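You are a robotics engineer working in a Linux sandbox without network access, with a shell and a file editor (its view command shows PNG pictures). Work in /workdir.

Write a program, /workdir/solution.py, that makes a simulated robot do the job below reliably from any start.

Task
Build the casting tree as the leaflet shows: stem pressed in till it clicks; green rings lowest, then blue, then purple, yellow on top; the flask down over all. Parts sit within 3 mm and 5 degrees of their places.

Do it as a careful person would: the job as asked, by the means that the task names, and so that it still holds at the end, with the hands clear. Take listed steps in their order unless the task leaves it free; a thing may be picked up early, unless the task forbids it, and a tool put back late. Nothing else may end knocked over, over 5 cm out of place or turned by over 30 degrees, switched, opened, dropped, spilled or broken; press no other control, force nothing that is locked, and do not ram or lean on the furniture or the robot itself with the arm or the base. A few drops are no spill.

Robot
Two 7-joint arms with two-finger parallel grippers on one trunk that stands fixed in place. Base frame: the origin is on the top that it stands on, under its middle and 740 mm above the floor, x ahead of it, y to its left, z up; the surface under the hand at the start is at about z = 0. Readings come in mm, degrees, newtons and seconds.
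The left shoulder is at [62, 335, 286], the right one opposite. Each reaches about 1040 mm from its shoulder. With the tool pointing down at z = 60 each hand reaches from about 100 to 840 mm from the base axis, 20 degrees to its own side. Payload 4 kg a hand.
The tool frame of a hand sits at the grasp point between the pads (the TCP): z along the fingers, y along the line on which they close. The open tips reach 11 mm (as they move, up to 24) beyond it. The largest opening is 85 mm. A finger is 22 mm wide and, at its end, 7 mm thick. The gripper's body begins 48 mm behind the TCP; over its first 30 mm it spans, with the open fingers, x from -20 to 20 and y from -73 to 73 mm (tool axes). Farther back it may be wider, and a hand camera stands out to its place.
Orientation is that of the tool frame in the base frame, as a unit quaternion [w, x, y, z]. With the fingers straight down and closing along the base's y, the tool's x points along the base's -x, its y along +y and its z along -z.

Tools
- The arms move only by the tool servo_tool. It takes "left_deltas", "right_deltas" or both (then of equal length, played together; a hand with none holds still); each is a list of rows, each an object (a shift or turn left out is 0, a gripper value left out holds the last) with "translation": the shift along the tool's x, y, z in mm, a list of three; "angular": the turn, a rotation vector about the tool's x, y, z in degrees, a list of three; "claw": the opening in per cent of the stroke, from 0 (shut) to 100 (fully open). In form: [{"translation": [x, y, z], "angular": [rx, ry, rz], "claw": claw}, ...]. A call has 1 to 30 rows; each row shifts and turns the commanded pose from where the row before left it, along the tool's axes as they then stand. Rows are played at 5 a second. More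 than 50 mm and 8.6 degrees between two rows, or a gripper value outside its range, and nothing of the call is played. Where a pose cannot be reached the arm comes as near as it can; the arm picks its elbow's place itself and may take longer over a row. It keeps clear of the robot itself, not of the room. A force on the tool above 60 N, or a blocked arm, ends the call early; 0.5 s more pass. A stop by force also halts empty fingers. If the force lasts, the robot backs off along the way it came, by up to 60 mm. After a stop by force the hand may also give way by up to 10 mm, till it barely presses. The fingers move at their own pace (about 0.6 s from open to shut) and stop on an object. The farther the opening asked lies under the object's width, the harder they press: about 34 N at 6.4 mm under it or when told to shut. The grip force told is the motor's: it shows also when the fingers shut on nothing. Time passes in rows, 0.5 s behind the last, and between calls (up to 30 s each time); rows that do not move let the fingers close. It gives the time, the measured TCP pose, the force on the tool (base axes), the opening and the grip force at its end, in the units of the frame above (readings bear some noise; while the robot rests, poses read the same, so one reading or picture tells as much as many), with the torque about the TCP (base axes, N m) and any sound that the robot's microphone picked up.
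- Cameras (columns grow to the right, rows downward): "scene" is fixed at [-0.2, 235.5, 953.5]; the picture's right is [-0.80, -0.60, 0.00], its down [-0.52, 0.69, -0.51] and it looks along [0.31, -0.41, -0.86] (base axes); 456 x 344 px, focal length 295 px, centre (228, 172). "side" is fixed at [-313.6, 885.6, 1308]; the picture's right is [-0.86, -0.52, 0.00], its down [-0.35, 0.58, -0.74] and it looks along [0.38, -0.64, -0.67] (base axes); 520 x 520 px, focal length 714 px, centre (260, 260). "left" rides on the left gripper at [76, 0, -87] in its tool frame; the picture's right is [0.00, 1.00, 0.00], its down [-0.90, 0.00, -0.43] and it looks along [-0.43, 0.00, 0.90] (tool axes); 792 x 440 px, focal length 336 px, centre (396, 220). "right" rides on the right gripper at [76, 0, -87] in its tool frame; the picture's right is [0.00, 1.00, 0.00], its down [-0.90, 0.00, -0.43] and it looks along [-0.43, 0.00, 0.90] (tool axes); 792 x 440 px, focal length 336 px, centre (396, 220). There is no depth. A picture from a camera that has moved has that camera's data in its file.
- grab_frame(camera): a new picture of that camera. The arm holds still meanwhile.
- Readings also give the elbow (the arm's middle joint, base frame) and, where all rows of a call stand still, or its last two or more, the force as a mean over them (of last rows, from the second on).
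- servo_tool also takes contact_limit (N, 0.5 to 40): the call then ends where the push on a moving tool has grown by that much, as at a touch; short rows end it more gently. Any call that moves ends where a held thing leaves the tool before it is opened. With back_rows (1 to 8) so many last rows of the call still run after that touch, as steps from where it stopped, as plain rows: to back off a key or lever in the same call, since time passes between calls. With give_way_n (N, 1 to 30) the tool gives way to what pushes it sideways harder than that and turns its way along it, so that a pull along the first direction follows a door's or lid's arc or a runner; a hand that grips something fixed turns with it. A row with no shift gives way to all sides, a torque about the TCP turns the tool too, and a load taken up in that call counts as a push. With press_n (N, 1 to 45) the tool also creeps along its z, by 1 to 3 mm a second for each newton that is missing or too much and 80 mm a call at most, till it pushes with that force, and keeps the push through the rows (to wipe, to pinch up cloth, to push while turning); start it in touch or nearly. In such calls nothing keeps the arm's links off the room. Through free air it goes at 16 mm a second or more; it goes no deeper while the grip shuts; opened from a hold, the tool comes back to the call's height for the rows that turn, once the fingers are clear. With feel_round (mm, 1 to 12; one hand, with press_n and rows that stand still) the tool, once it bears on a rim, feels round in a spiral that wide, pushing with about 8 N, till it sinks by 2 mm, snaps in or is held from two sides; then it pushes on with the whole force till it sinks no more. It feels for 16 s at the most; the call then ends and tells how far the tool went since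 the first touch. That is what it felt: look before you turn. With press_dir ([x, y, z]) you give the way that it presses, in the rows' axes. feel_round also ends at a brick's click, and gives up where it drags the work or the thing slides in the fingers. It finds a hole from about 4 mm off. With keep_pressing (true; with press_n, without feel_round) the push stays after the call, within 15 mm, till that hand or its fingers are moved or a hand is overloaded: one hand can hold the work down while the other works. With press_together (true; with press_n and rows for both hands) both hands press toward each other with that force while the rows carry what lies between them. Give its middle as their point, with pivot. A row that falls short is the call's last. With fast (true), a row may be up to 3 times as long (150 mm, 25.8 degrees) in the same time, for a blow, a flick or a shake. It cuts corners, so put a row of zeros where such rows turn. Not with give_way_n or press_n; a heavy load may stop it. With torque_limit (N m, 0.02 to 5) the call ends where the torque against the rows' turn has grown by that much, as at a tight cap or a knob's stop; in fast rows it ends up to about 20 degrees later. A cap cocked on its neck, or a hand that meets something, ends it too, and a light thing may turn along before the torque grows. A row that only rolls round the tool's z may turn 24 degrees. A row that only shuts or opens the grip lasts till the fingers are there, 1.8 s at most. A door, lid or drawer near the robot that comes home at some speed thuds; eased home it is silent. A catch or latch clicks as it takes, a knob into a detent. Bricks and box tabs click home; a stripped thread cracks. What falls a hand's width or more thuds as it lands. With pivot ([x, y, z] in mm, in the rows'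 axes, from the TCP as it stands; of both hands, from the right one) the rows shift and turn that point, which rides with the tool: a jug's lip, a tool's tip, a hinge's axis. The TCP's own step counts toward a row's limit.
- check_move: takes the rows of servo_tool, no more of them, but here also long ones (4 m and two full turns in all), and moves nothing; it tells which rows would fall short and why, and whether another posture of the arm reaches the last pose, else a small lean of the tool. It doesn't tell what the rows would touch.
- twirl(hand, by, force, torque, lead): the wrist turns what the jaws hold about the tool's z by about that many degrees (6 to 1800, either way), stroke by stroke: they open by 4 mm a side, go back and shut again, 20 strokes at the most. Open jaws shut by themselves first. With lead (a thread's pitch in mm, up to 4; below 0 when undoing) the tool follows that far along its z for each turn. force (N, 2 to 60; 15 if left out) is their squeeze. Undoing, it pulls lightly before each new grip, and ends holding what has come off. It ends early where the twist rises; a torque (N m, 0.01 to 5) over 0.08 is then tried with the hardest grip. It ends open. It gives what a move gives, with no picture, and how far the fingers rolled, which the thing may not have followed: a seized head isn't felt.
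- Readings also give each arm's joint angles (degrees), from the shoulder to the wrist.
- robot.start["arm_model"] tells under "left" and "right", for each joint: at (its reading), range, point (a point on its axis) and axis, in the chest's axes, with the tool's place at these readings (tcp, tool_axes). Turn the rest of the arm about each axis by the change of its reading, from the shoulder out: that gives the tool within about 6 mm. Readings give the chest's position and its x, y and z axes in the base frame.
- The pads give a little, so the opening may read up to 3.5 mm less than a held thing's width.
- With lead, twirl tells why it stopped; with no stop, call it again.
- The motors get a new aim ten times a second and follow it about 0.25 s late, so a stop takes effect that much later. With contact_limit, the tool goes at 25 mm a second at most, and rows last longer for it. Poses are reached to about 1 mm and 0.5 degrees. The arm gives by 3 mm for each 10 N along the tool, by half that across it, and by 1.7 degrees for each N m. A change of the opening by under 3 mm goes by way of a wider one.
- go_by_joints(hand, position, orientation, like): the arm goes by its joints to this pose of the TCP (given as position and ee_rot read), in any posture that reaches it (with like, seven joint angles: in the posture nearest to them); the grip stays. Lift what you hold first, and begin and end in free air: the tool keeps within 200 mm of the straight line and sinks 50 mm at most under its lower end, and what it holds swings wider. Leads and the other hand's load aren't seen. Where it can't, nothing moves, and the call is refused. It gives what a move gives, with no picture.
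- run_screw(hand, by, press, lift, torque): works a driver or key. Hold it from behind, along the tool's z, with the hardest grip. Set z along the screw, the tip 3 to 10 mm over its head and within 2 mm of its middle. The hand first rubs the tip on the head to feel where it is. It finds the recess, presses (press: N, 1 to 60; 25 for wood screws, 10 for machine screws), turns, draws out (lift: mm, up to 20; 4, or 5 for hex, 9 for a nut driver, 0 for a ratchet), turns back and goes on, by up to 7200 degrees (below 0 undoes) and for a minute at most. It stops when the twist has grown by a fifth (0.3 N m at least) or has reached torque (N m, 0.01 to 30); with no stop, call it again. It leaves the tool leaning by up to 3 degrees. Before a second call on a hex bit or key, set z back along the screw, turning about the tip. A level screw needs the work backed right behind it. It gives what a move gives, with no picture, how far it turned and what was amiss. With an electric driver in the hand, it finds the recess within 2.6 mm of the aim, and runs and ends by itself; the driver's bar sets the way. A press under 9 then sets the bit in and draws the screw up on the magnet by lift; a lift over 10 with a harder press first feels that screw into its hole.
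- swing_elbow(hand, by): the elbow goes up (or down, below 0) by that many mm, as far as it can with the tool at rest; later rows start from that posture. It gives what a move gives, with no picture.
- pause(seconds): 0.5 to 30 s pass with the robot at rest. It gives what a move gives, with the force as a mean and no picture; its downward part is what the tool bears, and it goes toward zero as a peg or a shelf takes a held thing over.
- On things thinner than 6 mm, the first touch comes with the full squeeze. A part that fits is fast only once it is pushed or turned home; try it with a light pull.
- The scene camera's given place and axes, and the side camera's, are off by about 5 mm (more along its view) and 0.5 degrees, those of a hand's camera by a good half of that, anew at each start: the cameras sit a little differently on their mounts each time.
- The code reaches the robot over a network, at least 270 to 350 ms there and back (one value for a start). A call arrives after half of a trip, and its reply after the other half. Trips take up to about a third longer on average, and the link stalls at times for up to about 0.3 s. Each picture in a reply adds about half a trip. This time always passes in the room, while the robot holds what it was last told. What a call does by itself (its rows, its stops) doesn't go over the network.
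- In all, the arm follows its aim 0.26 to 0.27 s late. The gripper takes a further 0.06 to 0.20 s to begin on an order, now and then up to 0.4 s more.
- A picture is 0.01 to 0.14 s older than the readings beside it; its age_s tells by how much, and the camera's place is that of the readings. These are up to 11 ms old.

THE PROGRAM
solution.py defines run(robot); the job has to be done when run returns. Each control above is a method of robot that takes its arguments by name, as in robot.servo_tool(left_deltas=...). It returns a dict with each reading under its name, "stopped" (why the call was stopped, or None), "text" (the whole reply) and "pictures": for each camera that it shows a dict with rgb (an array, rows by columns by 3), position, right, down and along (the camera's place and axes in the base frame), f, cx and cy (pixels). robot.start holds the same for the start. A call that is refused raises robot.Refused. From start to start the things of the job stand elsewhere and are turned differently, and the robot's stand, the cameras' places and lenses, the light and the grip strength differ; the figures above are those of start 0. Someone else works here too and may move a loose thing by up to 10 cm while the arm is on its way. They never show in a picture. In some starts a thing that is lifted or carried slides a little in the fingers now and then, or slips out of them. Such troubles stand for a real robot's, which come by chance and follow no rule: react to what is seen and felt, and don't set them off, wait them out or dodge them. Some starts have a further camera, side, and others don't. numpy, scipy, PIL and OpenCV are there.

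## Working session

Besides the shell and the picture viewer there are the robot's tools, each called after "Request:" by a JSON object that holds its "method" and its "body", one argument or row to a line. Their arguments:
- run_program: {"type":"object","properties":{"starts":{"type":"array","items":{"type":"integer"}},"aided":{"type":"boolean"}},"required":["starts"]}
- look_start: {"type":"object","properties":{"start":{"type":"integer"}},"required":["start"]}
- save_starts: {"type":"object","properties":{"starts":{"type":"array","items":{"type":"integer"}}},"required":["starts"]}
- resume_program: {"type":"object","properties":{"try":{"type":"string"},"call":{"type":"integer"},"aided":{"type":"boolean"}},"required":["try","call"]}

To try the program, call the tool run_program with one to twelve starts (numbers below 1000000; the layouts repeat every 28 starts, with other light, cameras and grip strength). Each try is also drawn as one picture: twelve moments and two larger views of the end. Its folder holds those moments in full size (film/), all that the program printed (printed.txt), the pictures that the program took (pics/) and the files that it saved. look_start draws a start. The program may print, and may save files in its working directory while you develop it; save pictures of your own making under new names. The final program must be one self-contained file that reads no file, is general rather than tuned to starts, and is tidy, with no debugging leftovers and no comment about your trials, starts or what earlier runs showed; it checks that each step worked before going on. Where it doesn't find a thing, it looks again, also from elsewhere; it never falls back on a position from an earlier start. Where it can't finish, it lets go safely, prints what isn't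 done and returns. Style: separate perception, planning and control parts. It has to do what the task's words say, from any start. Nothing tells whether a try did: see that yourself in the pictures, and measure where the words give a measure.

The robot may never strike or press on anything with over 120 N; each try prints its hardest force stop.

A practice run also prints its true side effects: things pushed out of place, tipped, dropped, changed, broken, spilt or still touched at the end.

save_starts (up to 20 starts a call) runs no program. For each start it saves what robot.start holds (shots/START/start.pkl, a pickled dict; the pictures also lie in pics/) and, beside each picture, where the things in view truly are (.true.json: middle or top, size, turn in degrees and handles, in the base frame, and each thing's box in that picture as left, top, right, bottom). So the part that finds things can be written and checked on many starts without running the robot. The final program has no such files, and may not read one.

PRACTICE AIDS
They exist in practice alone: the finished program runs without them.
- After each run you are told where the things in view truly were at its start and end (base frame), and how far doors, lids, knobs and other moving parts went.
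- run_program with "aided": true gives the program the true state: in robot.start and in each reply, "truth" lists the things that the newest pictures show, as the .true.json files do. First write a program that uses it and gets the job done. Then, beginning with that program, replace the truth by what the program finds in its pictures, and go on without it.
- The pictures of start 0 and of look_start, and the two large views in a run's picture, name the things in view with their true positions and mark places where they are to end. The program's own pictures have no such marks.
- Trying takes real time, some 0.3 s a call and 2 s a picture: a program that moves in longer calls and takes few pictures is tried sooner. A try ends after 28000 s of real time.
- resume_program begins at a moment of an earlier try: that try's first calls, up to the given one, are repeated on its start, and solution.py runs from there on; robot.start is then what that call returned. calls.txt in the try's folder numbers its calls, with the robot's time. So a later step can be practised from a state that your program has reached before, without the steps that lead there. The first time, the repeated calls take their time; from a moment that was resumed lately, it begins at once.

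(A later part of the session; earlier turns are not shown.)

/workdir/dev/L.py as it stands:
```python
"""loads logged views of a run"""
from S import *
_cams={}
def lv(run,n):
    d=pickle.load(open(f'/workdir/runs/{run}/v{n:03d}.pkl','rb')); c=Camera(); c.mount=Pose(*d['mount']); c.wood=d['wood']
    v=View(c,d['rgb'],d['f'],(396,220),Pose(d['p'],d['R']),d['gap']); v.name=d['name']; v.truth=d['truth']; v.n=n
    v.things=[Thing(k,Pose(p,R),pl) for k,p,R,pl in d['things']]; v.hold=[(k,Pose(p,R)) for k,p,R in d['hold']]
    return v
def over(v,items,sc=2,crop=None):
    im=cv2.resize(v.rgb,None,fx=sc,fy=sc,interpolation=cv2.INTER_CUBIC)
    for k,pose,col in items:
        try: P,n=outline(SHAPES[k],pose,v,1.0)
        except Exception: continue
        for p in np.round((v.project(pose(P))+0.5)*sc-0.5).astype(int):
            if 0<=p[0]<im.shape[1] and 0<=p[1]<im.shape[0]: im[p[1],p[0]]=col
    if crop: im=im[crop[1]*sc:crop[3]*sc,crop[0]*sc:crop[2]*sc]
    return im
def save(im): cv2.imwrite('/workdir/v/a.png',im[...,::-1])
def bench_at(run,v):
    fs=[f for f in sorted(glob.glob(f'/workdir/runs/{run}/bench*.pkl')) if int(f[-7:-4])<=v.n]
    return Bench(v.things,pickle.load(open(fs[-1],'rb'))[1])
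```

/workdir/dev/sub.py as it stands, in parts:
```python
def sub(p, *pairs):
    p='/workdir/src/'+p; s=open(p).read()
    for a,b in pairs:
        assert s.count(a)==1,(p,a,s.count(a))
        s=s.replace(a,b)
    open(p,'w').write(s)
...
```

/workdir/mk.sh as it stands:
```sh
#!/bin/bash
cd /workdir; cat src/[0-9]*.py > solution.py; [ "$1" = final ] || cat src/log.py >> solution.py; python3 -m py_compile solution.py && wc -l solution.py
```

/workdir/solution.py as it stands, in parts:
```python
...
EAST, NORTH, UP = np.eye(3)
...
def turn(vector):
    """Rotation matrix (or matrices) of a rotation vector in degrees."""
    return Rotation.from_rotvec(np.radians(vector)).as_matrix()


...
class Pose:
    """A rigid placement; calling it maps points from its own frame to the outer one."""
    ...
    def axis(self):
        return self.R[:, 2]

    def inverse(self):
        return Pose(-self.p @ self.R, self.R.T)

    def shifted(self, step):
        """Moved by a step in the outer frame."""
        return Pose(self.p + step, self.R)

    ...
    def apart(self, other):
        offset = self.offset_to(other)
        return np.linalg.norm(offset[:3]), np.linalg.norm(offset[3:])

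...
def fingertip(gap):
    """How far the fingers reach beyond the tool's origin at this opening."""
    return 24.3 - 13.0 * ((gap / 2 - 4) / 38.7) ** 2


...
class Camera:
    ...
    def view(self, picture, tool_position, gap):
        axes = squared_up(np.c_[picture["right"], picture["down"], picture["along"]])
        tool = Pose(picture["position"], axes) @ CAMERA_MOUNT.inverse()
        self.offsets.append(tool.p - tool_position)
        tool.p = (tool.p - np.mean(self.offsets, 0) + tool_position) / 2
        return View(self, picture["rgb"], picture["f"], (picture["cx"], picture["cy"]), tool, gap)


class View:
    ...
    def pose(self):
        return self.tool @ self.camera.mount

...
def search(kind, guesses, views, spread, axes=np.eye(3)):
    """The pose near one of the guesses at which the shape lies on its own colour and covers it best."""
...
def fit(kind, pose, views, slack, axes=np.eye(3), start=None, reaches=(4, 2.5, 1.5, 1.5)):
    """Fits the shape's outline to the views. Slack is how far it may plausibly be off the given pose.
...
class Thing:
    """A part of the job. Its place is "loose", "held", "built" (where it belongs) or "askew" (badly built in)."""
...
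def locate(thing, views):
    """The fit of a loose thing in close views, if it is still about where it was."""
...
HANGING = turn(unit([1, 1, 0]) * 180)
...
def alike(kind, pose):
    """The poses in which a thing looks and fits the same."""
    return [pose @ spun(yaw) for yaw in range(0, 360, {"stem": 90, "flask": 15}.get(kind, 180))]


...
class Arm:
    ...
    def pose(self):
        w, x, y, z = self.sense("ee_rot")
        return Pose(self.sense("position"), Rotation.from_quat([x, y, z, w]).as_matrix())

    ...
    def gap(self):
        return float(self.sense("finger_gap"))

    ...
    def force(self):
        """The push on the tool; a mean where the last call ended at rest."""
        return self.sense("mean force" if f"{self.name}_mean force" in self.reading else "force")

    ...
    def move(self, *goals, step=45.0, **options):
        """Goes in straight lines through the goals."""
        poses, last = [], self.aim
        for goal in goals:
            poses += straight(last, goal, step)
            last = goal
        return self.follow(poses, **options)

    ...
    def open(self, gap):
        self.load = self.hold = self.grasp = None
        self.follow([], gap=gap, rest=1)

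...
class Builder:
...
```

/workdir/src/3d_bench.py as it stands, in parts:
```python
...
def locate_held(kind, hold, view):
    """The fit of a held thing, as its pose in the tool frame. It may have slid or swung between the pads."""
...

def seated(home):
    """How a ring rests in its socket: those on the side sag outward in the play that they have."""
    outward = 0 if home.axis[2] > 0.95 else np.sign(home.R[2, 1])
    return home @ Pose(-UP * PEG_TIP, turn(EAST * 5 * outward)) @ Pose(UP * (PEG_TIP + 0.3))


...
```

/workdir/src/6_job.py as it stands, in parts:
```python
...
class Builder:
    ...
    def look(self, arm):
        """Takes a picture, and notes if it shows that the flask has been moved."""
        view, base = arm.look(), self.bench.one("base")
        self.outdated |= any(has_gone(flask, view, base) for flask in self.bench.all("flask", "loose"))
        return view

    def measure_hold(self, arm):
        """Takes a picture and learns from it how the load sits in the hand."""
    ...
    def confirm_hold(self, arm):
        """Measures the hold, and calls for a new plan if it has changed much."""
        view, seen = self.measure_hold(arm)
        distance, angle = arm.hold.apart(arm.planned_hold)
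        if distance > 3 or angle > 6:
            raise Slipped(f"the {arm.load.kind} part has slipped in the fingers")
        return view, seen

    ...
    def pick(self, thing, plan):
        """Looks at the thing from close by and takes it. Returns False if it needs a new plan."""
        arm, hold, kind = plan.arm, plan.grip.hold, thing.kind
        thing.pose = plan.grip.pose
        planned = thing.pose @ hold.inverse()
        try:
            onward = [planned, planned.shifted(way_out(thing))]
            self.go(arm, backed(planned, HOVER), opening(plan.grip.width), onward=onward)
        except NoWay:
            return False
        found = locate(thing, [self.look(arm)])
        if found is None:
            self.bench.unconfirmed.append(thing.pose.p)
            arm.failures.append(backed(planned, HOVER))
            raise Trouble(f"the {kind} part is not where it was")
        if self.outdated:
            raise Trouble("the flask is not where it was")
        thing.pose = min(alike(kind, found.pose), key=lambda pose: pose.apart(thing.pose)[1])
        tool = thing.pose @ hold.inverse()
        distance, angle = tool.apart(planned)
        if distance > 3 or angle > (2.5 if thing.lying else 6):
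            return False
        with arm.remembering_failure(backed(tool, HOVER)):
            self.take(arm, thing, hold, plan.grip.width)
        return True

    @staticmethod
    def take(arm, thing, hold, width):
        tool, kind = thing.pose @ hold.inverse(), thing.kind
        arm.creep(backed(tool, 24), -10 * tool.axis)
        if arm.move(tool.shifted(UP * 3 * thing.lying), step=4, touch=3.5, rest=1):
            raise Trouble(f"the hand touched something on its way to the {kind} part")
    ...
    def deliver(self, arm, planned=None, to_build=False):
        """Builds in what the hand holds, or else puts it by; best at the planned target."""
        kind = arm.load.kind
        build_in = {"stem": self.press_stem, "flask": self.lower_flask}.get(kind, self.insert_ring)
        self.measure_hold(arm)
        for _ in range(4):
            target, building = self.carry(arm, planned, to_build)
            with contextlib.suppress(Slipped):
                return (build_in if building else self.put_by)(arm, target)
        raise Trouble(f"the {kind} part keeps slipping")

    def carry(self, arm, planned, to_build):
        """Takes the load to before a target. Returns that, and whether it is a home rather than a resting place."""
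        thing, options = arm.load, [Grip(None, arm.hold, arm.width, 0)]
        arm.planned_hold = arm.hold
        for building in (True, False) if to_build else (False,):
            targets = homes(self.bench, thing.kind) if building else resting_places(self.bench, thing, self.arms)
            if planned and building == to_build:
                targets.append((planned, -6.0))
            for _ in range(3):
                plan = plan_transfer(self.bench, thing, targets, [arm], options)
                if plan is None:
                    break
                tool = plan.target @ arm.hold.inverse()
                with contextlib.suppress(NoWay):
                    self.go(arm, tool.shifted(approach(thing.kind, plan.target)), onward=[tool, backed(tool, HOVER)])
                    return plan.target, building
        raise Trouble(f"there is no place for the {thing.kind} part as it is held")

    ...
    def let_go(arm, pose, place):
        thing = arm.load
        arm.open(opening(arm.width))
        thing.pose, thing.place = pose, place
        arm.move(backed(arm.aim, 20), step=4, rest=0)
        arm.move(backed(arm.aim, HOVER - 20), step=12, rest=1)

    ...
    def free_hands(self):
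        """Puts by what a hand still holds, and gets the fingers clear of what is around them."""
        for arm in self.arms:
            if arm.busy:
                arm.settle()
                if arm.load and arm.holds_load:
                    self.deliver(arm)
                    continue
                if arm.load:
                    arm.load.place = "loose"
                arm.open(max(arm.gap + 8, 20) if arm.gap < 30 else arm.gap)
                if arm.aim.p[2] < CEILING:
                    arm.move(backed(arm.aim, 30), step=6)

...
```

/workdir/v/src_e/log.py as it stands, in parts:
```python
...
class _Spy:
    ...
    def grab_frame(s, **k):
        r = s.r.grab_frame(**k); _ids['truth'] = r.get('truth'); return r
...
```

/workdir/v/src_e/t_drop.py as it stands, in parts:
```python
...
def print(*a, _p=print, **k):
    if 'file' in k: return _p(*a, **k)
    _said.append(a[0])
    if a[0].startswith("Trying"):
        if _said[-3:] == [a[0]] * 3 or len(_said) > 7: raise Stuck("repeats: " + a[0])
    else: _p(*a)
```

View /workdir/v/a.png

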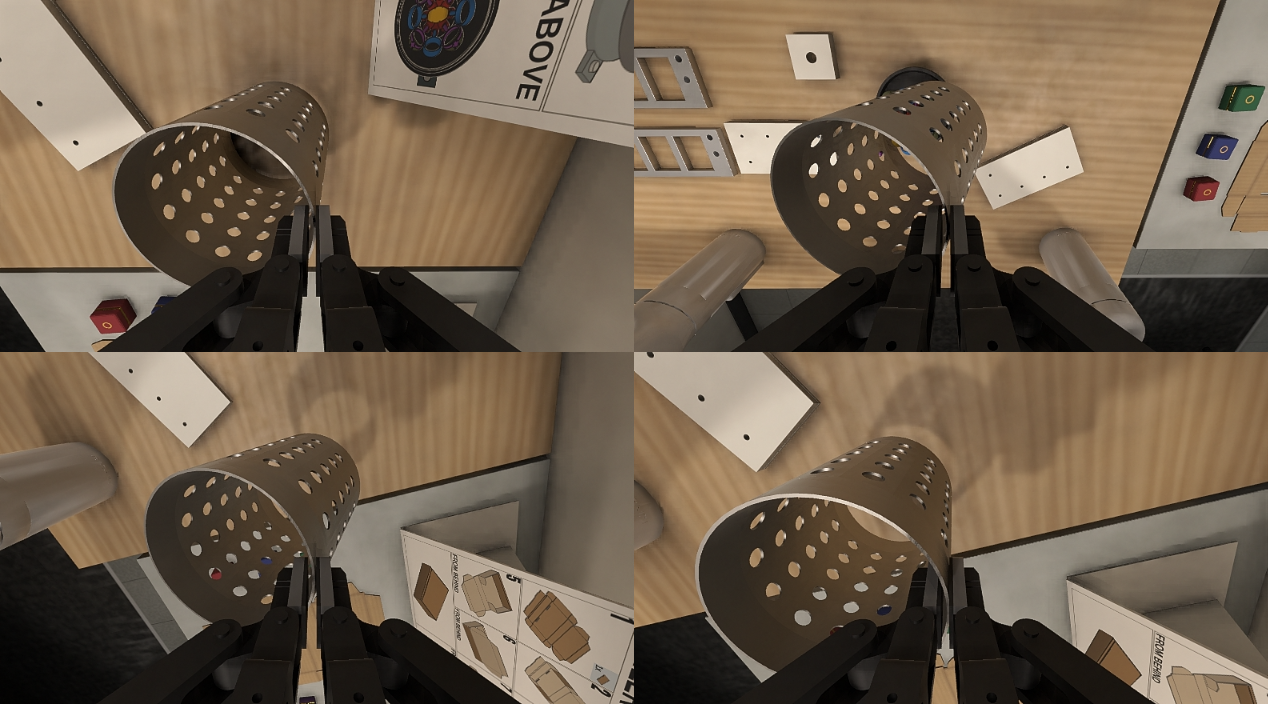

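```bash
cd /workdir/dev; grep -n -A12 "held 89 q0.30" ../runs/024_start143/log.txt | cut -c1-170; cat > t96.py <<'E'
from L import *
def lh(hold,view,starts):
    expected, axes = view.tool @ hold, view.tool.R
    out=[]
    side=np.sign(hold.p[1])
    for slide,swing in starts:
        guess=view.tool@Pose(UP*slide)@Pose(UP*22*0,turn(EAST*swing*side))@hold
        # swing about finger tips
        guess=view.tool@Pose(UP*22,turn(EAST*swing*side))@Pose(UP*(slide-22))@hold
        f=fit('flask',guess,[view],np.array([4,1,3,1.5+abs(swing)*0.2,3,0]),axes,reaches=(14,8,4,2,1.5,1.5))
        out.append(f)
    return out
starts=[(0,0),(7,0),(14,0),(21,0),(25,5),(25,-5),(25,13),(25,-13)]
print(starts)
for run,ns in (('031_start64',(147,148,149,151,153,155,206,207)),('024_start143',(89,90))):
    hold=None
    for n in ns:
        v=lv(run,n)
        h=v.hold[0][1]
        if hold is None or n==206: hold=h
        tr=[t for t in v.truth if 'flask' in t['name']][0]
        t0=time.time(); fs=lh(hold,v,starts); dt=time.time()-t0
        b=max(fs,key=lambda f:f.quality)
        print(n,hold.p,[round(f.quality,2) for f in fs],'best d',b.pose(-UP*76)-tr['centre'],'tilt',round(np.degrees(np.arccos(b.pose.axis[2])),1),tr['tilt'],'hold',(v.tool.inverse()@b.pose).p,round(dt,1))
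E
export OMP_NUM_THREADS=1 OPENBLAS_NUM_THREADS=1; python3 t96.py; sed -n 1130,1226p ../solution.py; sed -n 1484,1565p ../solution.py
```

```text
101:[1136.5  1136]  held 89 q0.30 gap3.7 d [-0.6 -1.   7.7] [-2.5  0.6  0. ] TRUE d[-3.4 -1.2 18.2] yaw22 tilt4 (mine 2.4)
102-[1142.5  1141]   at right [ 424. -370.  320.] q [ 4  8 12 95 -2 77 98] elbow [ 120 -328  700]
103-[1143.9  1144]  held 90 q0.27 gap4.5 d [ 1.3 -1.2 -1.6] [-2.5 -3.5 -0. ] TRUE d[-24.6  -3.4  36.3] yaw23 tilt18 (mine 4.6)
104-[1151.1  1149]    reply touch None [ 425.2 -369.2  164.9] [ 0.1 -0.5 -1.9]
105-[1160.1  1157]  locate 91 flask ('q0.38', [-0.1, -0.9, -0.1], np.float64(0.6), 'TRUE d[-0.6 -0.9 17. ] yaw21 tilt0 (mine 0.8)')
106-[1258.0  1232]   elbow [148. 443. 682.] [ 92. 386. 701.] 3.0s [0. 0.]
107-[1259.4  1251] STOCK missing ['green'] [('base', [349.0, -50.0, -1.0]), ('flask', [376.0, -368.0, 152.0]), ('blue', [276.0, 221.0, 34.0]), ('blue', [257.0, 187.0, 35.
108-[1301.3  1280]   elbow [258. 371. 652.] [210. 336. 678.] 3.3s [0.1 0. ]
109-[1370.2  1357] STOCK missing ['green'] [('base', [349.0, -50.0, -1.0]), ('flask', [376.0, -368.0, 152.0]), ('blue', [275.0, 221.0, 34.0]), ('blue', [221.0, 111.0, 35.
110-[1482.6  1436]   elbow [232. 373. 668.] [159. 338. 694.] 4.6s [0.  0.1]
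111-[1490.8  1468] STOCK missing ['green'] [('base', [349.0, -50.0, -1.0]), ('flask', [376.0, -368.0, 152.0]), ('blue', [275.0, 221.0, 34.0]), ('blue', [221.0, 111.0, 35.
112-[1490.8  1469] CHOOSE flask [ 376. -368.  152.] right cost 2.0 hold [  0.  -49.5  -4. ] ax[ 0. -0. -1.] yaw90.0 to [ 390. -255.  152.] False
113-[1531.0  1493]   at right [ 425. -368.  193.] q [  9  16  19 112  -6  53 103] elbow [ 174 -321  688]
[(0, 0), (7, 0), (14, 0), (21, 0), (25, 5), (25, -5), (25, 13), (25, -13)]
147 [ -0.2  -49.5   -3.99] [0.45, 0.44, 0.39, 0.67, 0.91, 0.41, 0.91, 0.39] best d [0.59 0.54 0.49] tilt 5.0 5 hold [  0.54 -48.57  20.82] 0.5
148 [ -0.2  -49.5   -3.99] [0.31, 0.26, 0.29, 0.32, 0.46, 0.3, 0.76, 0.09] best d [ 0.3  -0.69 -0.07] tilt 14.0 14 hold [  0.61 -47.73  29.25] 0.5
149 [ -0.2  -49.5   -3.99] [0.24, 0.23, 0.33, 0.32, 0.53, 0.3, 0.81, 0.09] best d [-0.07 -0.26  0.16] tilt 13.9 14 hold [  0.58 -47.8   29.11] 0.5
151 [ -0.2  -49.5   -3.99] [0.25, 0.23, 0.29, 0.25, 0.42, 0.29, 0.75, 0.08] best d [-0.03 -0.06 -0.07] tilt 14.1 14 hold [  0.6  -47.7   29.53] 0.5
153 [ -0.2  -49.5   -3.99] [0.23, 0.22, 0.16, 0.2, 0.41, 0.19, 0.76, 0.09] best d [ 0.3  -0.22  0.35] tilt 15.0 15 hold [  0.56 -47.5   30.49] 0.6
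155 [ -0.2  -49.5   -3.99] [0.21, 0.21, 0.2, 0.29, 0.33, 0.27, 0.87, 0.11] best d [0.26 0.32 0.57] tilt 16.8 17 hold [  0.54 -47.19  32.06] 0.5
206 [  0.26 -49.5   -4.45] [0.82, 0.81, 0.81, 0.35, 0.35, 0.33, 0.08, 0.3] best d [0.15 0.01 0.34] tilt 0.7 1 hold [  0.42 -48.72  -3.76] 0.5
207 [  0.26 -49.5   -4.45] [0.81, 0.82, 0.69, 0.35, 0.41, 0.43, 0.12, 0.2] best d [-0.23 -0.7   0.11] tilt 0.2 0 hold [  0.51 -48.69  -3.77] 0.5
89 [  0.17 -49.5   -3.51] [0.24, 0.3, 0.32, 0.59, 0.8, 0.43, 0.6, 0.36] best d [-0.42 -0.09  0.33] tilt 3.4 4 hold [  1.45 -48.76  22.05] 0.5
90 [  0.17 -49.5   -3.51] [0.27, 0.26, 0.31, 0.29, 0.35, 0.22, 0.6, 0.09] best d [-5.81 -1.85 -7.09] tilt 16.0 18 hold [ -0.21 -49.48  41.01] 0.7


def opening(width):
    """How far apart the fingers stand when they come to a grip of this width, or leave it."""
    return next(gap for widest, gap in ((7, 20.0), (15, 24.0), (30, 31.0), (np.inf, 53.0)) if width < widest)


def alike(kind, pose):
    """The poses in which a thing looks and fits the same."""
    return [pose @ spun(yaw) for yaw in range(0, 360, {"stem": 90, "flask": 15}.get(kind, 180))]


def backed(tool, distance):
    return tool.shifted(-distance * tool.axis)


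def aloft(tool):
    """The pose over this one from which the hand comes down."""
    return tool.shifted(UP * max(30, FLASK_HEIGHT + 55 - tool.p[2]))


def grips(thing):
    """Ways to hold a thing: one of its alike poses, that pose in the tool frame, the width held, and a cost."""
    if thing.lying:
        return lying_grips(thing)
    if thing.kind == "flask":
        holds = [(Pose([0, side * (FLASK_RADIUS - 1), -depth], HANGING), cost)
                 for side in (1, -1) for depth, cost in ((4, 0), (-3, 0.5))]
    elif thing.kind == "stem":
        holds = [(Pose([0, 0, 17.5], turn(NORTH * lean) @ HANGING @ turn(UP * yaw)), abs(lean) / 15)
                 for lean in (0, 15, -12, 30, 45) for yaw in (0, 22.5, 45, 67.5)]
    else:
        holds = [(Pose([x, 0, z], turn(NORTH * lean) @ HANGING), ((lean - 22) / 22) ** 2 + abs(x) / 8 + (z - 17) / 5)
                 for lean in (2, 12, 22, 32, 42, 55, 70) for x, z in ((0, 17), (0, 19), (4, 18.5), (-4, 18.5))]
    width = WIDTHS[thing.kind]
    return [Grip(pose, hold, width, cost) for pose in alike(thing.kind, thing.pose) for hold, cost in holds]


def pinches(thing):
    """Where the pads can close on a lying thing: a point, their line, the width held, and a cost.

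    A ring is best held across its band. Held by the band's faces, the peg or its ends, it can only be laid down anew.
    """
    pose, width = thing.pose, WIDTHS[thing.kind]
    level = turn(UP * heading(pose.axis)) @ NORTH
    if thing.kind not in RINGS:
        return [(pose.p, level, width, 0)]
    hole = pose.R[:, 1]
    found = [(pose.p, pose.R @ turn(NORTH * twist) @ EAST, width, abs(twist) / 12) for twist in (0, 16, -16, 32, -32)]
    found += [(pose.p + rise * (UP - hole * hole[2]), hole, BAND_WIDTHS[thing.kind], 3 + rise / 5) for rise in (0, 10)]
    found += [(pose(-UP * 24), turn(UP * yaw) @ level, PEG_WIDTH, 5) for yaw in (0, 45, 90, 135)
              if yaw == 0 or pose.axis[2] < -0.95]
    top = SHAPES[thing.kind].corners[:, 2].max()
    found.append((pose(UP * (top - PEG_TIP) / 2), pose.axis, top + PEG_TIP, 7))
    return [(point, line * np.copysign(1, line @ level), *rest) for point, line, *rest in found if abs(line[2]) < 0.6]


def lying_grips(thing):
    """The pads take a lying thing with their lowest corners, which stay just off its support."""
    found, support = [], thing.skin[:, 2].min()
    sides = [(1, lean) for lean in (48, 38, 28, 15, 0, -15, -30)] + [(-1, lean) for lean in (-15, 0, 15, 30)]
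    lists = (0, 6, -6) if thing.kind in RINGS else (0,)
    for (point, line, width, cost), (side, lean), list_ in itertools.product(pinches(thing), sides, lists):
        slope = 8 * round(np.degrees(np.arcsin(side * line[2])) / 8)
        R = pointing_down(point, heading(side * line) - 90).R @ turn(-EAST * slope) @ turn(NORTH * lean)
        R = R @ turn(EAST * list_)
        down = -R[2]
        corner = np.array([6 * np.clip(4 * down[0], -1, 1), 0, min(18.8, fingertip(width) - 5)])
        beyond = max(0, 5.8 + max(21, width / 2) * abs(down[1]) - (point[2] - support))
        if beyond < 6:
            hold = Pose(corner + unit(down * [1, 0, 1]) * beyond + (thing.pose.p - point) @ R, R.T @ thing.pose.R)
            found.append(Grip(thing.pose, hold, width, cost + (side < 0) + abs(list_) / 3))
    return found


def way_out(thing):
    """The step that takes a thing clear of where it stands."""
    return UP * 30 if thing.lying or thing.kind not in RINGS else thing.pose.axis * 24


def pick_way(thing, grip):
    tool = grip.pose @ grip.hold.inverse()
    hover = backed(tool, HOVER)
    lifted = tool.shifted(way_out(thing))
    return [tool, backed(tool, 10), backed(tool, 25), hover, tool.toward(lifted, 0.5), lifted, aloft(hover)]


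def place_way(kind, hold, target):
    tool = target @ hold.inverse()
    before = tool.shifted(approach(kind, target))
    return [tool, backed(tool, 10), backed(tool, 25), backed(tool, HOVER), tool.toward(before, 0.5), before,
            aloft(before)]


def approach(kind, target):
    """The step from a target out to where the way in begins."""
    return (target.axis if target.axis[2] > 0.55 else UP) * STANDOFFS[kind]
    def follow(self, poses, gap=None, rest=2, touch=None):
        """Plays one row per pose. With touch (N) it ends at a contact, and returns whether it did."""
        poses = list(poses)
        poses += [poses[-1] if poses else self.aim] * rest
        limits = {"contact_limit": touch} if touch else {}
        for first in range(0, len(poses), 30):
            track = poses[first:first + 30]
            rows = self._rows(track)
            if gap is not None:
                rows[0]["claw"] = float(np.clip(100 * gap / STROKE, 0, 100))
            self._take(self.robot.servo_tool(**{self.deltas: rows}, **limits))
            stopped = self.reading["stopped"]
            if stopped:
                self.settle()
                if touch and "as was asked" in stopped:
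                    return True
                raise Trouble(f"the {self.name} arm was stopped: {stopped}")
            self.aim = track[-1]
        return False

    def move(self, *goals, step=45.0, **options):
        """Goes in straight lines through the goals."""
        poses, last = [], self.aim
        for goal in goals:
            poses += straight(last, goal, step)
            last = goal
        return self.follow(poses, **options)

    def settle(self):
        """Waits until the tool is at rest. The next move starts from where it then truly is."""
        for _ in range(8):
            before = self.pose
            self._take(self.robot.pause(seconds=0.5))
            distance, angle = before.apart(self.pose)
            if distance < 0.25 and angle < 0.12:
                break
        self.aim = self.pose

    def lift_elbow(self):
        """Brings the arm back to the elbow-up posture that the plans reckon with."""
        postures = np.array([self.joints, self.chain.solve([self.pose], self.joints)[0][0]])
        now, wanted = self.chain.forward(postures)[2][:, 3]
        if np.linalg.norm(wanted - now) > 90 and wanted[2] - now[2] > 8:
            with contextlib.suppress(self.robot.Refused):
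                self._take(self.robot.swing_elbow(hand=self.name, by=float(wanted[2] - now[2])))
                self.settle()

    def go_by_joints(self, goal):
        x, y, z, w = Rotation.from_matrix(goal.R).as_quat().tolist()
        self._take(self.robot.go_by_joints(hand=self.name, position=goal.p.tolist(), orientation=[w, x, y, z],
                                           like=self.chain.solve([goal])[0][0].tolist()))
        self.settle()

    def creep(self, goal, lead):
        """Comes to the goal from the side of the step lead, making good on each leg what the last one missed."""
        for share in (1, 0.5, 0):
            self.move(goal.shifted(lead * share), step=4, rest=1)
            self.settle()

    def open(self, gap):
        self.load = self.hold = self.grasp = None
        self.follow([], gap=gap, rest=1)

    def shut(self):
        self.follow([], gap=0, rest=1)

    def look(self):
        self.settle()
        picture = self.robot.grab_frame(camera=self.name)["pictures"][self.name]
        return self.camera.view(picture, self.pose.p, self.gap)


# ======================================================================================
# The job
# ======================================================================================

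# Where the right hand looks from (x, y, z, yaw, lean); the left one mirrors it about the bench's middle.
LOOKOUTS = [(400, -400, 335, 85, 0), (470, -330, 335, 130, 0), (540, -250, 345, 180, 14),
            (330, -170, 335, 180, -4), (400, -130, 335, 230, 10), (340, -330, 335, 262, 0)]
SEARCH = 1.4 * np.array([0 * UP, 0 * UP, NORTH, -NORTH, EAST, -EAST, 0 * UP, 2 * NORTH, -2 * NORTH])
MOST_STEPS, MOST_CLEARINGS, MOST_RESEATINGS, MOST_TROUBLES_IN_A_ROW = 50, 3, 3, 7
```

```bash
cd /workdir; cp -r src v/src_f; cp solution.py v/final_d.py; cat dev/sub.py; grep -n "def locate_held" -l src/*; sed -n 1419,1483p solution.py; sed -n 1567,1579p solution.py; head -3 runs/024_start143/calls.txt; awk '{print}' runs/024_start143/calls.txt | grep -n " 11[23][0-9]\.[0-9]" | cut -c1-140 | tail -20; sed -n 95,101p runs/024_start143/log.txt | cut -c1-200
```

```text
def sub(p, *pairs):
    p='/workdir/src/'+p; s=open(p).read()
    for a,b in pairs:
        assert s.count(a)==1,(p,a,s.count(a))
        s=s.replace(a,b)
    open(p,'w').write(s)
def between(p,a,b,new):
    p='/workdir/src/'+p; s=open(p).read(); i=s.index(a); j=s.index(b,i) if b else len(s)
    open(p,'w').write(s[:i]+new+s[j:])
src/3d_bench.py
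class Arm:
    """One arm with its hand and camera. It tracks the commanded pose, which rows are relative to."""

    def __init__(self, robot, name):
        self.robot, self.name, self.reading = robot, name, robot.start
        self.deltas = f"{name}_deltas"
        self.side = 1 if name == "left" else -1
        self.chain = Chain(robot.start["arm_model"][name], robot.start["chest position"])
        self.parking = pointing_down([330, self.side * 560 - 50, 380], -self.side * 90)
        self.failures = []
        self.camera = Camera()
        self.aim = self.pose
        self.load = self.hold = self.grasp = self.planned_hold = self.width = None
        self.busy = True
        self.heard = ""

    def sense(self, key):
        return np.array(self.reading[f"{self.name}_{key}"], float)

    @property
    def pose(self):
        w, x, y, z = self.sense("ee_rot")
        return Pose(self.sense("position"), Rotation.from_quat([x, y, z, w]).as_matrix())

    @property
    def joints(self):
        return self.sense("joint angles")

    @property
    def gap(self):
        return float(self.sense("finger_gap"))

    @property
    def force(self):
        """The push on the tool; a mean where the last call ended at rest."""
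        return self.sense("mean force" if f"{self.name}_mean force" in self.reading else "force")

    @property
    def holds_load(self):
        return abs(self.gap - self.width) < 0.7 * self.width

    def _take(self, reply):
        self.reading = reply
        self.heard += str(reply.get("heard") or "")

    @contextlib.contextmanager
    def remembering_failure(self, pose):
        """Notes the pose if the work from there fails, so that later plans prefer others."""
        try:
            yield
        except Trouble:
            self.failures.append(pose)
            raise

    def _rows(self, poses):
        steps = [a.offset_to(b) for a, b in zip([self.aim] + poses, poses)]
        return [{"translation": step[:3].round(4).tolist(), "angular": step[3:].round(4).tolist()} for step in steps]

    def reaches(self, route, *onward):
        """Whether the robot itself finds that the arm gets along the route, and on through further poses."""
        poses = route[::-(len(route) // 22 + 1)][::-1]
        for pose in onward:
            poses += straight(poses[-1] if poses else self.aim, pose, 120)[-2:]
        return not poses or "fall short" not in self.robot.check_move(**{self.deltas: self._rows(poses)})["text"]

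class Builder:
    def __init__(self, robot):
        self.arms = [Arm(robot, "right"), Arm(robot, "left")]
        for arm, other in itertools.permutations(self.arms):
            arm.chain.posts += other.chain.links(other.chain.solve([other.parking])[0], LINK_RADIUS + 14)
        self.bench = Bench()
        self.surveys = self.clearings = 0
        self.outdated = True
        # A fit breaks down with one of the last two where a picture shows too little.
        self.setbacks = (Trouble, robot.Refused, ValueError, cv2.error)

    # Getting about

1 0.2 s check_move
2 7.1 s servo_tool
3 10.1 s servo_tool
639:639 1120.8 s pause
640:640 1122.1 s servo_tool
641:641 1123.4 s pause
642:642 1124.9 s servo_tool
643:643 1126.3 s pause
644:644 1128.7 s servo_tool
645:645 1130.0 s pause
646:646 1131.4 s pause
647:647 1132.8 s servo_tool
648:648 1135.1 s servo_tool
649:649 1136.5 s pause
650:650 1136.8 s grab_frame
651:651 1137.8 s check_move
[1100.0  1109]  judge 87 green q0.61 True [-0.2  0.4 -0.1  0.  -1.1 -0.8] TRUE d[-0.   0.4 -0.3] yaw-45 tilt46 (mine 46.2)
[1100.0  1110] CHOOSE flask [ 415. -383.  152.] right cost 1.4 hold [  0.  -49.5  -4. ] ax[ 0. -0. -1.] yaw90.0 to [ 385. -275.  152.] False
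[1115.7  1119]   at right [ 464. -383.  193.] q [  2  20  12 104  -5  56 103] elbow [ 207 -332  679]
[1117.0  1121]  locate 88 flask ('q0.82', [0.6, 0.6, 0.4], np.float64(0.1), 'TRUE d[0.2 0.5 0.3] yaw22 tilt0 (mine 0.1)')
[1126.3  1126]   creep [-0.6 -0.3 -0.5 -0.3  0.2 -0.2]
[1132.8  1131]  shut 3.7 [ 0.3 -0.4  0.1]
[1136.5  1136]  held 89 q0.30 gap3.7 d [-0.6 -1.   7.7] [-2.5  0.6  0. ] TRUE d[-3.4 -1.2 18.2] yaw22 tilt4 (mine 2.4)
```

```bash
cd /workdir/dev; cat > e40.py <<'E'
from sub import *
sub('3d_bench.py',('''def seated(home):''','''def dangles(hold, view):
    """Whether a held flask has slid out to the very tips of the fingers, where it hangs aslant."""
    tips, side = fingertip(0) - 2, np.sign(hold.p[1])
    guesses = [view.tool @ Pose(UP * tips, turn(EAST * side * swing)) @ Pose([0, hold.p[1], -1], HANGING)
               for swing in (5, 13)]
    best = max(fit("flask", guess, [view], np.array([4, 1, 3, 3.5, 3, 0]), view.tool.R,
                   reaches=(14, 8, 4, 2, 1.5, 1.5)).quality for guess in guesses)
    return best > max(0.5, locate_held("flask", hold, view).quality + 0.15)


def seated(home):'''))
sub('6_job.py',('''            self.take(arm, thing, hold, plan.grip.width)
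        return True
''','''            self.take(arm, thing, hold, plan.grip.width)
        view, _ = self.measure_hold(arm)
        if kind == "flask" and dangles(arm.hold, view):
            arm.move(tool, step=1.5, touch=6)
            self.let_go(arm, thing.pose, "loose")
            return False
        return True
'''),
('''        self.measure_hold(arm)
        for _ in range(4):
            target, building''','''        for _ in range(4):
            target, building'''),
('''                if arm.load and arm.holds_load:
                    self.deliver(arm)''','''                if arm.load and arm.holds_load:
                    self.measure_hold(arm)
                    self.deliver(arm)'''),
('''        for _ in range(3):
            for height, next_height''','''        for _ in range(3):
            if dangles(arm.hold, arm.look()):
                break
            for height, next_height'''))
E
python3 e40.py; cd ..; ./mk.sh final; grep -n "HANGING =\|def fingertip" -A3 solution.py; cd dev; cat > t97.py <<'E'
from L import *
import re
print(fingertip(0))
for run in sorted(glob.glob('/workdir/runs/02[1-9]*')+glob.glob('/workdir/runs/03*')):
    if not os.path.exists(run+'/log.txt'): continue
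    for line in open(run+'/log.txt'):
        m=re.search(r'held (\d+) q(\S+) gap([2-5]\.\d) .*tilt(\d+)',line)
        if m and os.path.exists(f'{run}/v{int(m[1]):03d}.pkl'):
            v=lv(os.path.basename(run),int(m[1]))
            hs=[h for k,h in v.hold if k=='flask']
            if not hs: continue
            d=dangles(hs[0],v)
            if d or float(m[2])<0.72: print(os.path.basename(run),m[1],m[2],'tilt',m[4],d,flush=True)
            N=globals().get('N',0)+1
print('views',N)
E
export OMP_NUM_THREADS=1 OPENBLAS_NUM_THREADS=1; time python3 t97.py; cat ../src/t_flask.py | head -30; tail -25 ../src/log.py
```

```text
2023 solution.py
231:def fingertip(gap):
232-    """How far the fingers reach beyond the tool's origin at this opening."""
233-    return 24.3 - 13.0 * ((gap / 2 - 4) / 38.7) ** 2
234-
--
1130:HANGING = turn(unit([1, 1, 0]) * 180)
1131-WIDTHS = {"stem": 9.5, "green": 22.8, "blue": 22.7, "purple": 22.2, "yellow": 23.6, "flask": 3.7}
1132-BAND_WIDTHS = {"green": 8.0, "blue": 6.8, "purple": 4.5, "yellow": 9.0}
1133-STANDOFFS = {"stem": 34.0, "green": 30.0, "blue": 30.0, "purple": 30.0, "yellow": 30.0, "flask": 172.0}
24.161119457297573
021_start131 85 0.69 tilt 0 False
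024_start143 89 0.30 tilt 4 True
024_start143 90 0.27 tilt 18 True
024_start152 172 0.58 tilt 0 False
031_start64 147 0.45 tilt 5 True
031_start64 148 0.31 tilt 14 True
031_start64 149 0.30 tilt 14 True
031_start64 150 0.34 tilt 14 True
031_start64 151 0.25 tilt 14 True
031_start64 152 0.33 tilt 15 True
031_start64 153 0.23 tilt 15 True
031_start64 154 0.29 tilt 15 True
031_start64 155 0.31 tilt 17 True
views 128

def run(robot):
    b=Builder(_Spy(robot)); b.step()
    for _ in range(3):
        thing,plan,_b=b.choose('flask')
        if b.pick(thing,plan): break
    arm=plan.arm; b.measure_hold(arm)
    plan=plan_transfer(b.bench,thing,homes(b.bench,'flask'),[arm],[Grip(None,arm.hold,0)]); home=plan.target
    b.go(arm,(home@arm.hold.inverse()).shifted(UP*172))
    b.measure_hold(arm); arm.move((home@arm.hold.inverse()).shifted(UP*27),step=6,touch=2.5)
    near=unit((arm.pose.p-home.p)*[1,1,0]); tang=np.cross(UP,near); A=np.c_[near,tang,UP]
    _log('keys',list(arm.reading)); _log('base',home.p-b.bench.one('base').pose.p,[t for t in _ids['truth'] if 'base' in t['name']])
    for r,t in [(0,0),(1,0),(2,0),(3,0),(-1,0),(-2,0),(0,1),(0,-1),(0,2),(0,-2),(1,1),(1,-1),(1,2),(1,-2),(2,1.5),(2,-1.5),(0.5,0),(1.5,0),(1,0),(0,0)]:
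        b.measure_hold(arm); aim=home.shifted(r*near+t*tang); tool=aim@arm.hold.inverse()
        arm.creep(tool.shifted(UP*16),UP*6); F0,M0=arm.force,arm.sense('moment')
        bot=((arm.pose@arm.hold)(-UP*152)-home(-UP*152))@A
        left=b.push_in(arm,aim,0,8); F,M=arm.force-F0,arm.sense('moment')-M0
        rz=44-arm.pose.p[2]; c=np.array([(rz*F[0]-1000*M[1])/F[2],(1000*M[0]+rz*F[1])/F[2],0])+arm.pose.p-home.p
        _log('TRY',r,t,'bottom',bot[:2].round(1),'left',round(left,1),'F',(F@A).round(1),'M',(M@A).round(2),'contact',(c@A)[:2].round())
        arm.move(arm.aim.shifted(UP*(20-left)),step=4)
    b.measure_hold(arm); b.push_in(arm,home.shifted(near),16,8); b.let_go(arm,home,'built'); b.withdraw()
_wrap(None, "has_gone", lambda r, f, v, b: r and _log(" GONE", v.n))
_wrap(Arm, "shut", lambda r, arm: _log(" shut", arm.gap, arm.force.round(1)))
_wrap(Arm, "_take", lambda r, arm, reply: (reply["stopped"] or reply.get("heard")) and _log("   reply", "touch" if "as was asked" in str(reply["stopped"]) else str(reply["stopped"])[:200], reply.get("heard"), arm.pose.p, arm.force))
_wrap(Trouble, "__init__", before=lambda e, m: _log("TROUBLE", m)) if "__init__" in Trouble.__dict__ else setattr(Trouble, "__init__", lambda e, m: (Exception.__init__(e, m), _log("TROUBLE", m))[0])
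def _cap(b):
    if max(x.reading["time"] for x in b.arms) > _LIMIT: raise Stuck("dev time cap")
_LIMIT = 3000
_wrap(Builder, "step", before=_cap)
_wrap(Arm, "lift_elbow", before=lambda a: setattr(a, "_e", (a.sense("elbow"), a.reading["time"], a.pose)), after=lambda r, a: a.reading["time"] > a._e[1] and _log("  elbow", a._e[0].round(), a.sense("elbow").round(), f"{a.reading['time'] - a._e[1]:.1f}s", np.round(a._e[2].apart(a.pose), 1)))
_wrap(Arm, "reaches", lambda r, a, rows, g, *o: r or _log("  UNREACHED", a.name, a.aim.p.round(), g.p.round(), _ids["chk"][:230]))
_wrap(Arm, "go_by_joints", lambda r, a, g: _log("  BY JOINTS"))
_wrap(Builder, "check_flask", lambda r, b, a, f: _log(" flask ok", _true("flask", f.pose)))
_run = run
class _Spy:
    def __init__(s, r): s.r = r
    def __getattr__(s, k): return getattr(s.r, k)
    def check_move(s, **k):
        r = s.r.check_move(**k); _ids["chk"] = r["text"]; return r
    def grab_frame(s, **k):
        r = s.r.grab_frame(**k); _ids['truth'] = r.get('truth'); return r
def run(robot):
    pickle.dump({k: v for k, v in robot.start.items() if k != 'pictures'}, open("start.pkl", "wb"))
    try: _run(_Spy(robot))
    except Exception: _log(traceback.format_exc()); print(traceback.format_exc()[-600:])
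    _log("END")
real	0m27.824s
user	0m26.120s
sys	0m0.205s
```

```bash
cd /workdir; ./mk.sh final; cat >> solution.py <<'E'


def run(robot):
    b = Builder(robot); arm = b.arms[0]
    hold = Pose([0, -49.5, -4], HANGING)
    tool = arm.pose.shifted(-UP * 30)
    thing = Thing("flask", tool @ hold, "held")
    arm.load, arm.hold, arm.grasp, arm.width = thing, hold, hold, 3.7
    def tr():
        r = robot.grab_frame(camera="right")
        return [(t["centre"], t.get("tilt")) for t in r["truth"] if "flask" in t["name"]]
    print("was", thing.pose.p.round(1), "dangles", dangles(hold, arm.look()), tr())
    print("touch", arm.move(tool, step=1.5, touch=6), arm.pose.p.round(1), arm.force.round(1), tr())
    b.let_go(arm, thing.pose, "loose")
    print("after", tr())
    found = locate(thing, [arm.look()])
    print(found and (found.pose.p.round(1), found.quality))
    thing.pose = min(alike("flask", found.pose), key=lambda pose: pose.apart(thing.pose)[1])
    b.take(arm, thing, hold, 3.7)
    print("again dangles", dangles(hold, arm.look()), tr())
    arm.move(arm.aim.shifted(-UP * 32), step=1.5, touch=6); b.let_go(arm, thing.pose, "loose")
    print("end", tr())
E
```

```text
2023 solution.py
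```

Request:
{"method": "resume_program", "body": {
  "try": "024_start143",
  "call": 648,
  "aided": true
}}

```text
start 143: the program ran to its end; ended at 1186 s after 34 calls; force stops 0; side effects: ct signet2 on the floor; picture: runs/032_start143/film.png
truly, at the start (base frame, mm): signet ring pattern middle [231.0, 238.0, 26.0], turned -108.0 degrees; signet ring pattern middle [213.0, 200.0, 26.0], turned -120.0 degrees; signet ring pattern middle [195.0, 162.0, 26.0], turned -112.0 degrees; signet ring pattern middle [177.0, 124.0, 26.0], turned -124.0 degrees; plain band pattern middle [272.0, 218.0, 25.0], turned -108.0 degrees; plain band pattern middle [254.0, 180.0, 25.0], turned -120.0 degrees; plain band pattern middle [236.0, 142.0, 25.0], turned -112.0 degrees; plain band pattern middle [218.0, 104.0, 25.0], turned -124.0 degrees; claw ring pattern middle [208.0, -121.0, 26.0], turned -96.0 degrees; claw ring pattern middle [198.0, -162.0, 26.0], turned -108.0 degrees; claw ring pattern middle [189.0, -203.0, 26.0], turned -100.0 degrees; claw ring pattern middle [179.0, -243.0, 26.0], turned -112.0 degrees; crest ring pattern middle [597.0, -273.0, 4.0], turned -22.0 degrees; casting flask middle [415.0, -383.0, 76.0], turned 22.0 degrees; wax stem middle [313.0, 28.0, 58.0], turned -44.0 degrees; casting tree leaflet middle [603.0, -11.0, 133.0], turned -92.0 degrees
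truly, at the end (base frame, mm): signet ring pattern middle [-466.0, 365.0, -736.0], turned 156.0 degrees; signet ring pattern middle [367.0, -67.0, 86.0], turned 46.0 degrees; signet ring pattern middle [332.0, -67.0, 86.0], turned -46.0 degrees; plain band pattern middle [275.0, 223.0, 25.0], turned -132.0 degrees; plain band pattern middle [257.0, 187.0, 25.0], turned -120.0 degrees; plain band pattern middle [239.0, 149.0, 25.0], turned -112.0 degrees; plain band pattern middle [222.0, 111.0, 25.0], turned -124.0 degrees; claw ring pattern middle [208.0, -121.0, 26.0], turned -96.0 degrees; claw ring pattern middle [198.0, -162.0, 26.0], turned -108.0 degrees; claw ring pattern middle [189.0, -203.0, 26.0], turned -100.0 degrees; claw ring pattern middle [179.0, -243.0, 26.0], turned -112.0 degrees; crest ring pattern middle [597.0, -273.0, 4.0], turned -22.0 degrees; casting flask middle [418.0, -384.0, 76.0], turned 25.0 degrees; wax stem middle [349.0, -50.0, 96.0], turned 0.0 degrees; green case middle [359.0, -555.0, 13.0], turned -87.0 degrees; blue case middle [279.0, -550.0, 13.0], turned -94.0 degrees
was [ 415.5 -382.5  151.1] dangles True [([421.0, -381.0, 79.0], 4)]
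touch True [ 465.2 -382.   171.3] [ 0.8 -1.6  0.4] [([416.0, -381.0, 76.0], 0)]
after [([416.0, -381.0, 76.0], 0)]
(array([ 417.1, -383.7,  151.6]), 0.7962466487935657)
again dangles False [([417.0, -383.0, 106.0], 1)]
end [([418.0, -384.0, 76.0], 0)]
```

```bash
cd /workdir; ./mk.sh final; awk 'length>120' solution.py | wc -l; grep -c "def run" solution.py; grep -n "truth\|pickle\|open(\"\|_log" solution.py; diff v/final_d.py solution.py; python3 -m pyflakes solution.py 2>/dev/null | head; cp solution.py v/final_e.py; export OMP_NUM_THREADS=1 OPENBLAS_NUM_THREADS=1; cd dev; (time timeout 400 python3 dry.py 7) 2>&1 | tail -8
```

```text
2023 solution.py
0
1
963a964,973
> def dangles(hold, view):
>     """Whether a held flask has slid out to the very tips of the fingers, where it hangs aslant."""
>     tips, side = fingertip(0) - 2, np.sign(hold.p[1])
>     guesses = [view.tool @ Pose(UP * tips, turn(EAST * side * swing)) @ Pose([0, hold.p[1], -1], HANGING)
>                for swing in (5, 13)]
>     best = max(fit("flask", guess, [view], np.array([4, 1, 3, 3.5, 3, 0]), view.tool.R,
>                    reaches=(14, 8, 4, 2, 1.5, 1.5)).quality for guess in guesses)
>     return best > max(0.5, locate_held("flask", hold, view).quality + 0.15)
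> 
> 
1735a1746,1750
>         view, _ = self.measure_hold(arm)
>         if kind == "flask" and dangles(arm.hold, view):
>             arm.move(tool, step=1.5, touch=6)
>             self.let_go(arm, thing.pose, "loose")
>             return False
1763d1777
<         self.measure_hold(arm)
1894a1909,1910
>             if dangles(arm.hold, arm.look()):
>                 break
1958a1975
>                     self.measure_hold(arm)
  File "/workdir/src/3d_bench.py", line 184, in dangles
    guesses = [view.tool @ Pose(UP * tips, turn(EAST * side * swing)) @ Pose([0, hold.p[1], -1], HANGING)
               ^^^^^^^^^
AttributeError: 'NoneType' object has no attribute 'tool'

real	0m27.998s
user	0m27.168s
sys	0m0.265s
```

```bash
cd /workdir/dev; grep -n "locate_held\|has_gone\|look" dry.py | cut -c1-200; export OMP_NUM_THREADS=1 OPENBLAS_NUM_THREADS=1; sed -i '0,/^\(.*\)has_gone/s//\1has_gone/' dry.py; cat dry.py | tail -22 | cut -c1-220
```

```text
39:    S.Arm.look=lambda a:a.settle(); S.calibrate=lambda v:None
42:    S.Bench.take_stock=stock; S.locate=lambda t,v:Fit(t.pose,1,0); S.locate_held=lambda k,h,v:Fit(h,1,0); S.fit=lambda k,p,*a,**kw:Fit(p,1,0)
43:    S.judge_ring=lambda k,h,v:(Fit(h,1,0),True); S.has_gone=lambda f,v,b:False
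                at=s.p[n]@arm.hold
                if any(np.linalg.norm(at.p-h.p)<3 and (at.p-h.p)@h.axis<0 for h,_ in homes(s.b.bench,arm.load.kind)+homes(s.b.bench,'yellow')): stop,heard='as was asked','snap'; break
                if at(SHAPES[arm.load.kind].skin)[:,2].min()<0: stop='as was asked'; break
        return s.out(stop,heard)
def dry(s,bench=None,hook=None):
    b,st=bench or bench_of(s); rb=Fake(st); B=Builder(rb); rb.b=B; t0=time.time(); out=[]
    S.Arm.look=lambda a:a.settle(); S.calibrate=lambda v:None
    def stock(self,views):
        if not self.things: self.things,self.heights=b.things,b.heights
    S.Bench.take_stock=stock; S.locate=lambda t,v:Fit(t.pose,1,0); S.locate_held=lambda k,h,v:Fit(h,1,0); S.fit=lambda k,p,*a,**kw:Fit(p,1,0)
    S.judge_ring=lambda k,h,v:(Fit(h,1,0),True); S.has_gone=lambda f,v,b:False
    S.Arm.holds_load=True; S.ring_at=lambda k,pl,v,r:Fit(spun(heading(B.last.pose.axis)+90,np.r_[pl[:2],LYING[k][1]])@Pose(R=turn(EAST*LYING[k][0])),1,0)
    ch=B.choose
    def choose(k):
        r=ch(k); B.last=r[0]; out.append(f"{r[0].kind[0]}{r[1].arm.name[0]}{r[1].cost:.0f}{'' if r[2] else '*'}"); return r
    B.choose=choose
    if hook: hook(B)
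    try: B.build()
    except Stuck as e: print('STUCK',e)
    B.withdraw(); print(s,' '.join(out),'short',rb.short,'sim',round(rb.t),'cpu',round(time.time()-t0),flush=True)
if __name__=='__main__':
    for s in map(int,sys.argv[1:]): dry(s)
```

```bash
cd /workdir/dev; export OMP_NUM_THREADS=1 OPENBLAS_NUM_THREADS=1; sed -i 's/S.has_gone=lambda f,v,b:False/S.has_gone=lambda f,v,b:False; S.dangles=lambda h,v:False/' dry.py; timeout 400 python3 dry.py 7 2>&1 | tail -4; cd ..; cmp solution.py v/final_e.py && echo same
```

```text
7 sl1 gl5 gl5 gr6 gr4 br5 br5 bl5 bl4 pr5 pl6 pl6 pl6 yr6 fr2 short 8 sim 1217 cpu 27
same
```

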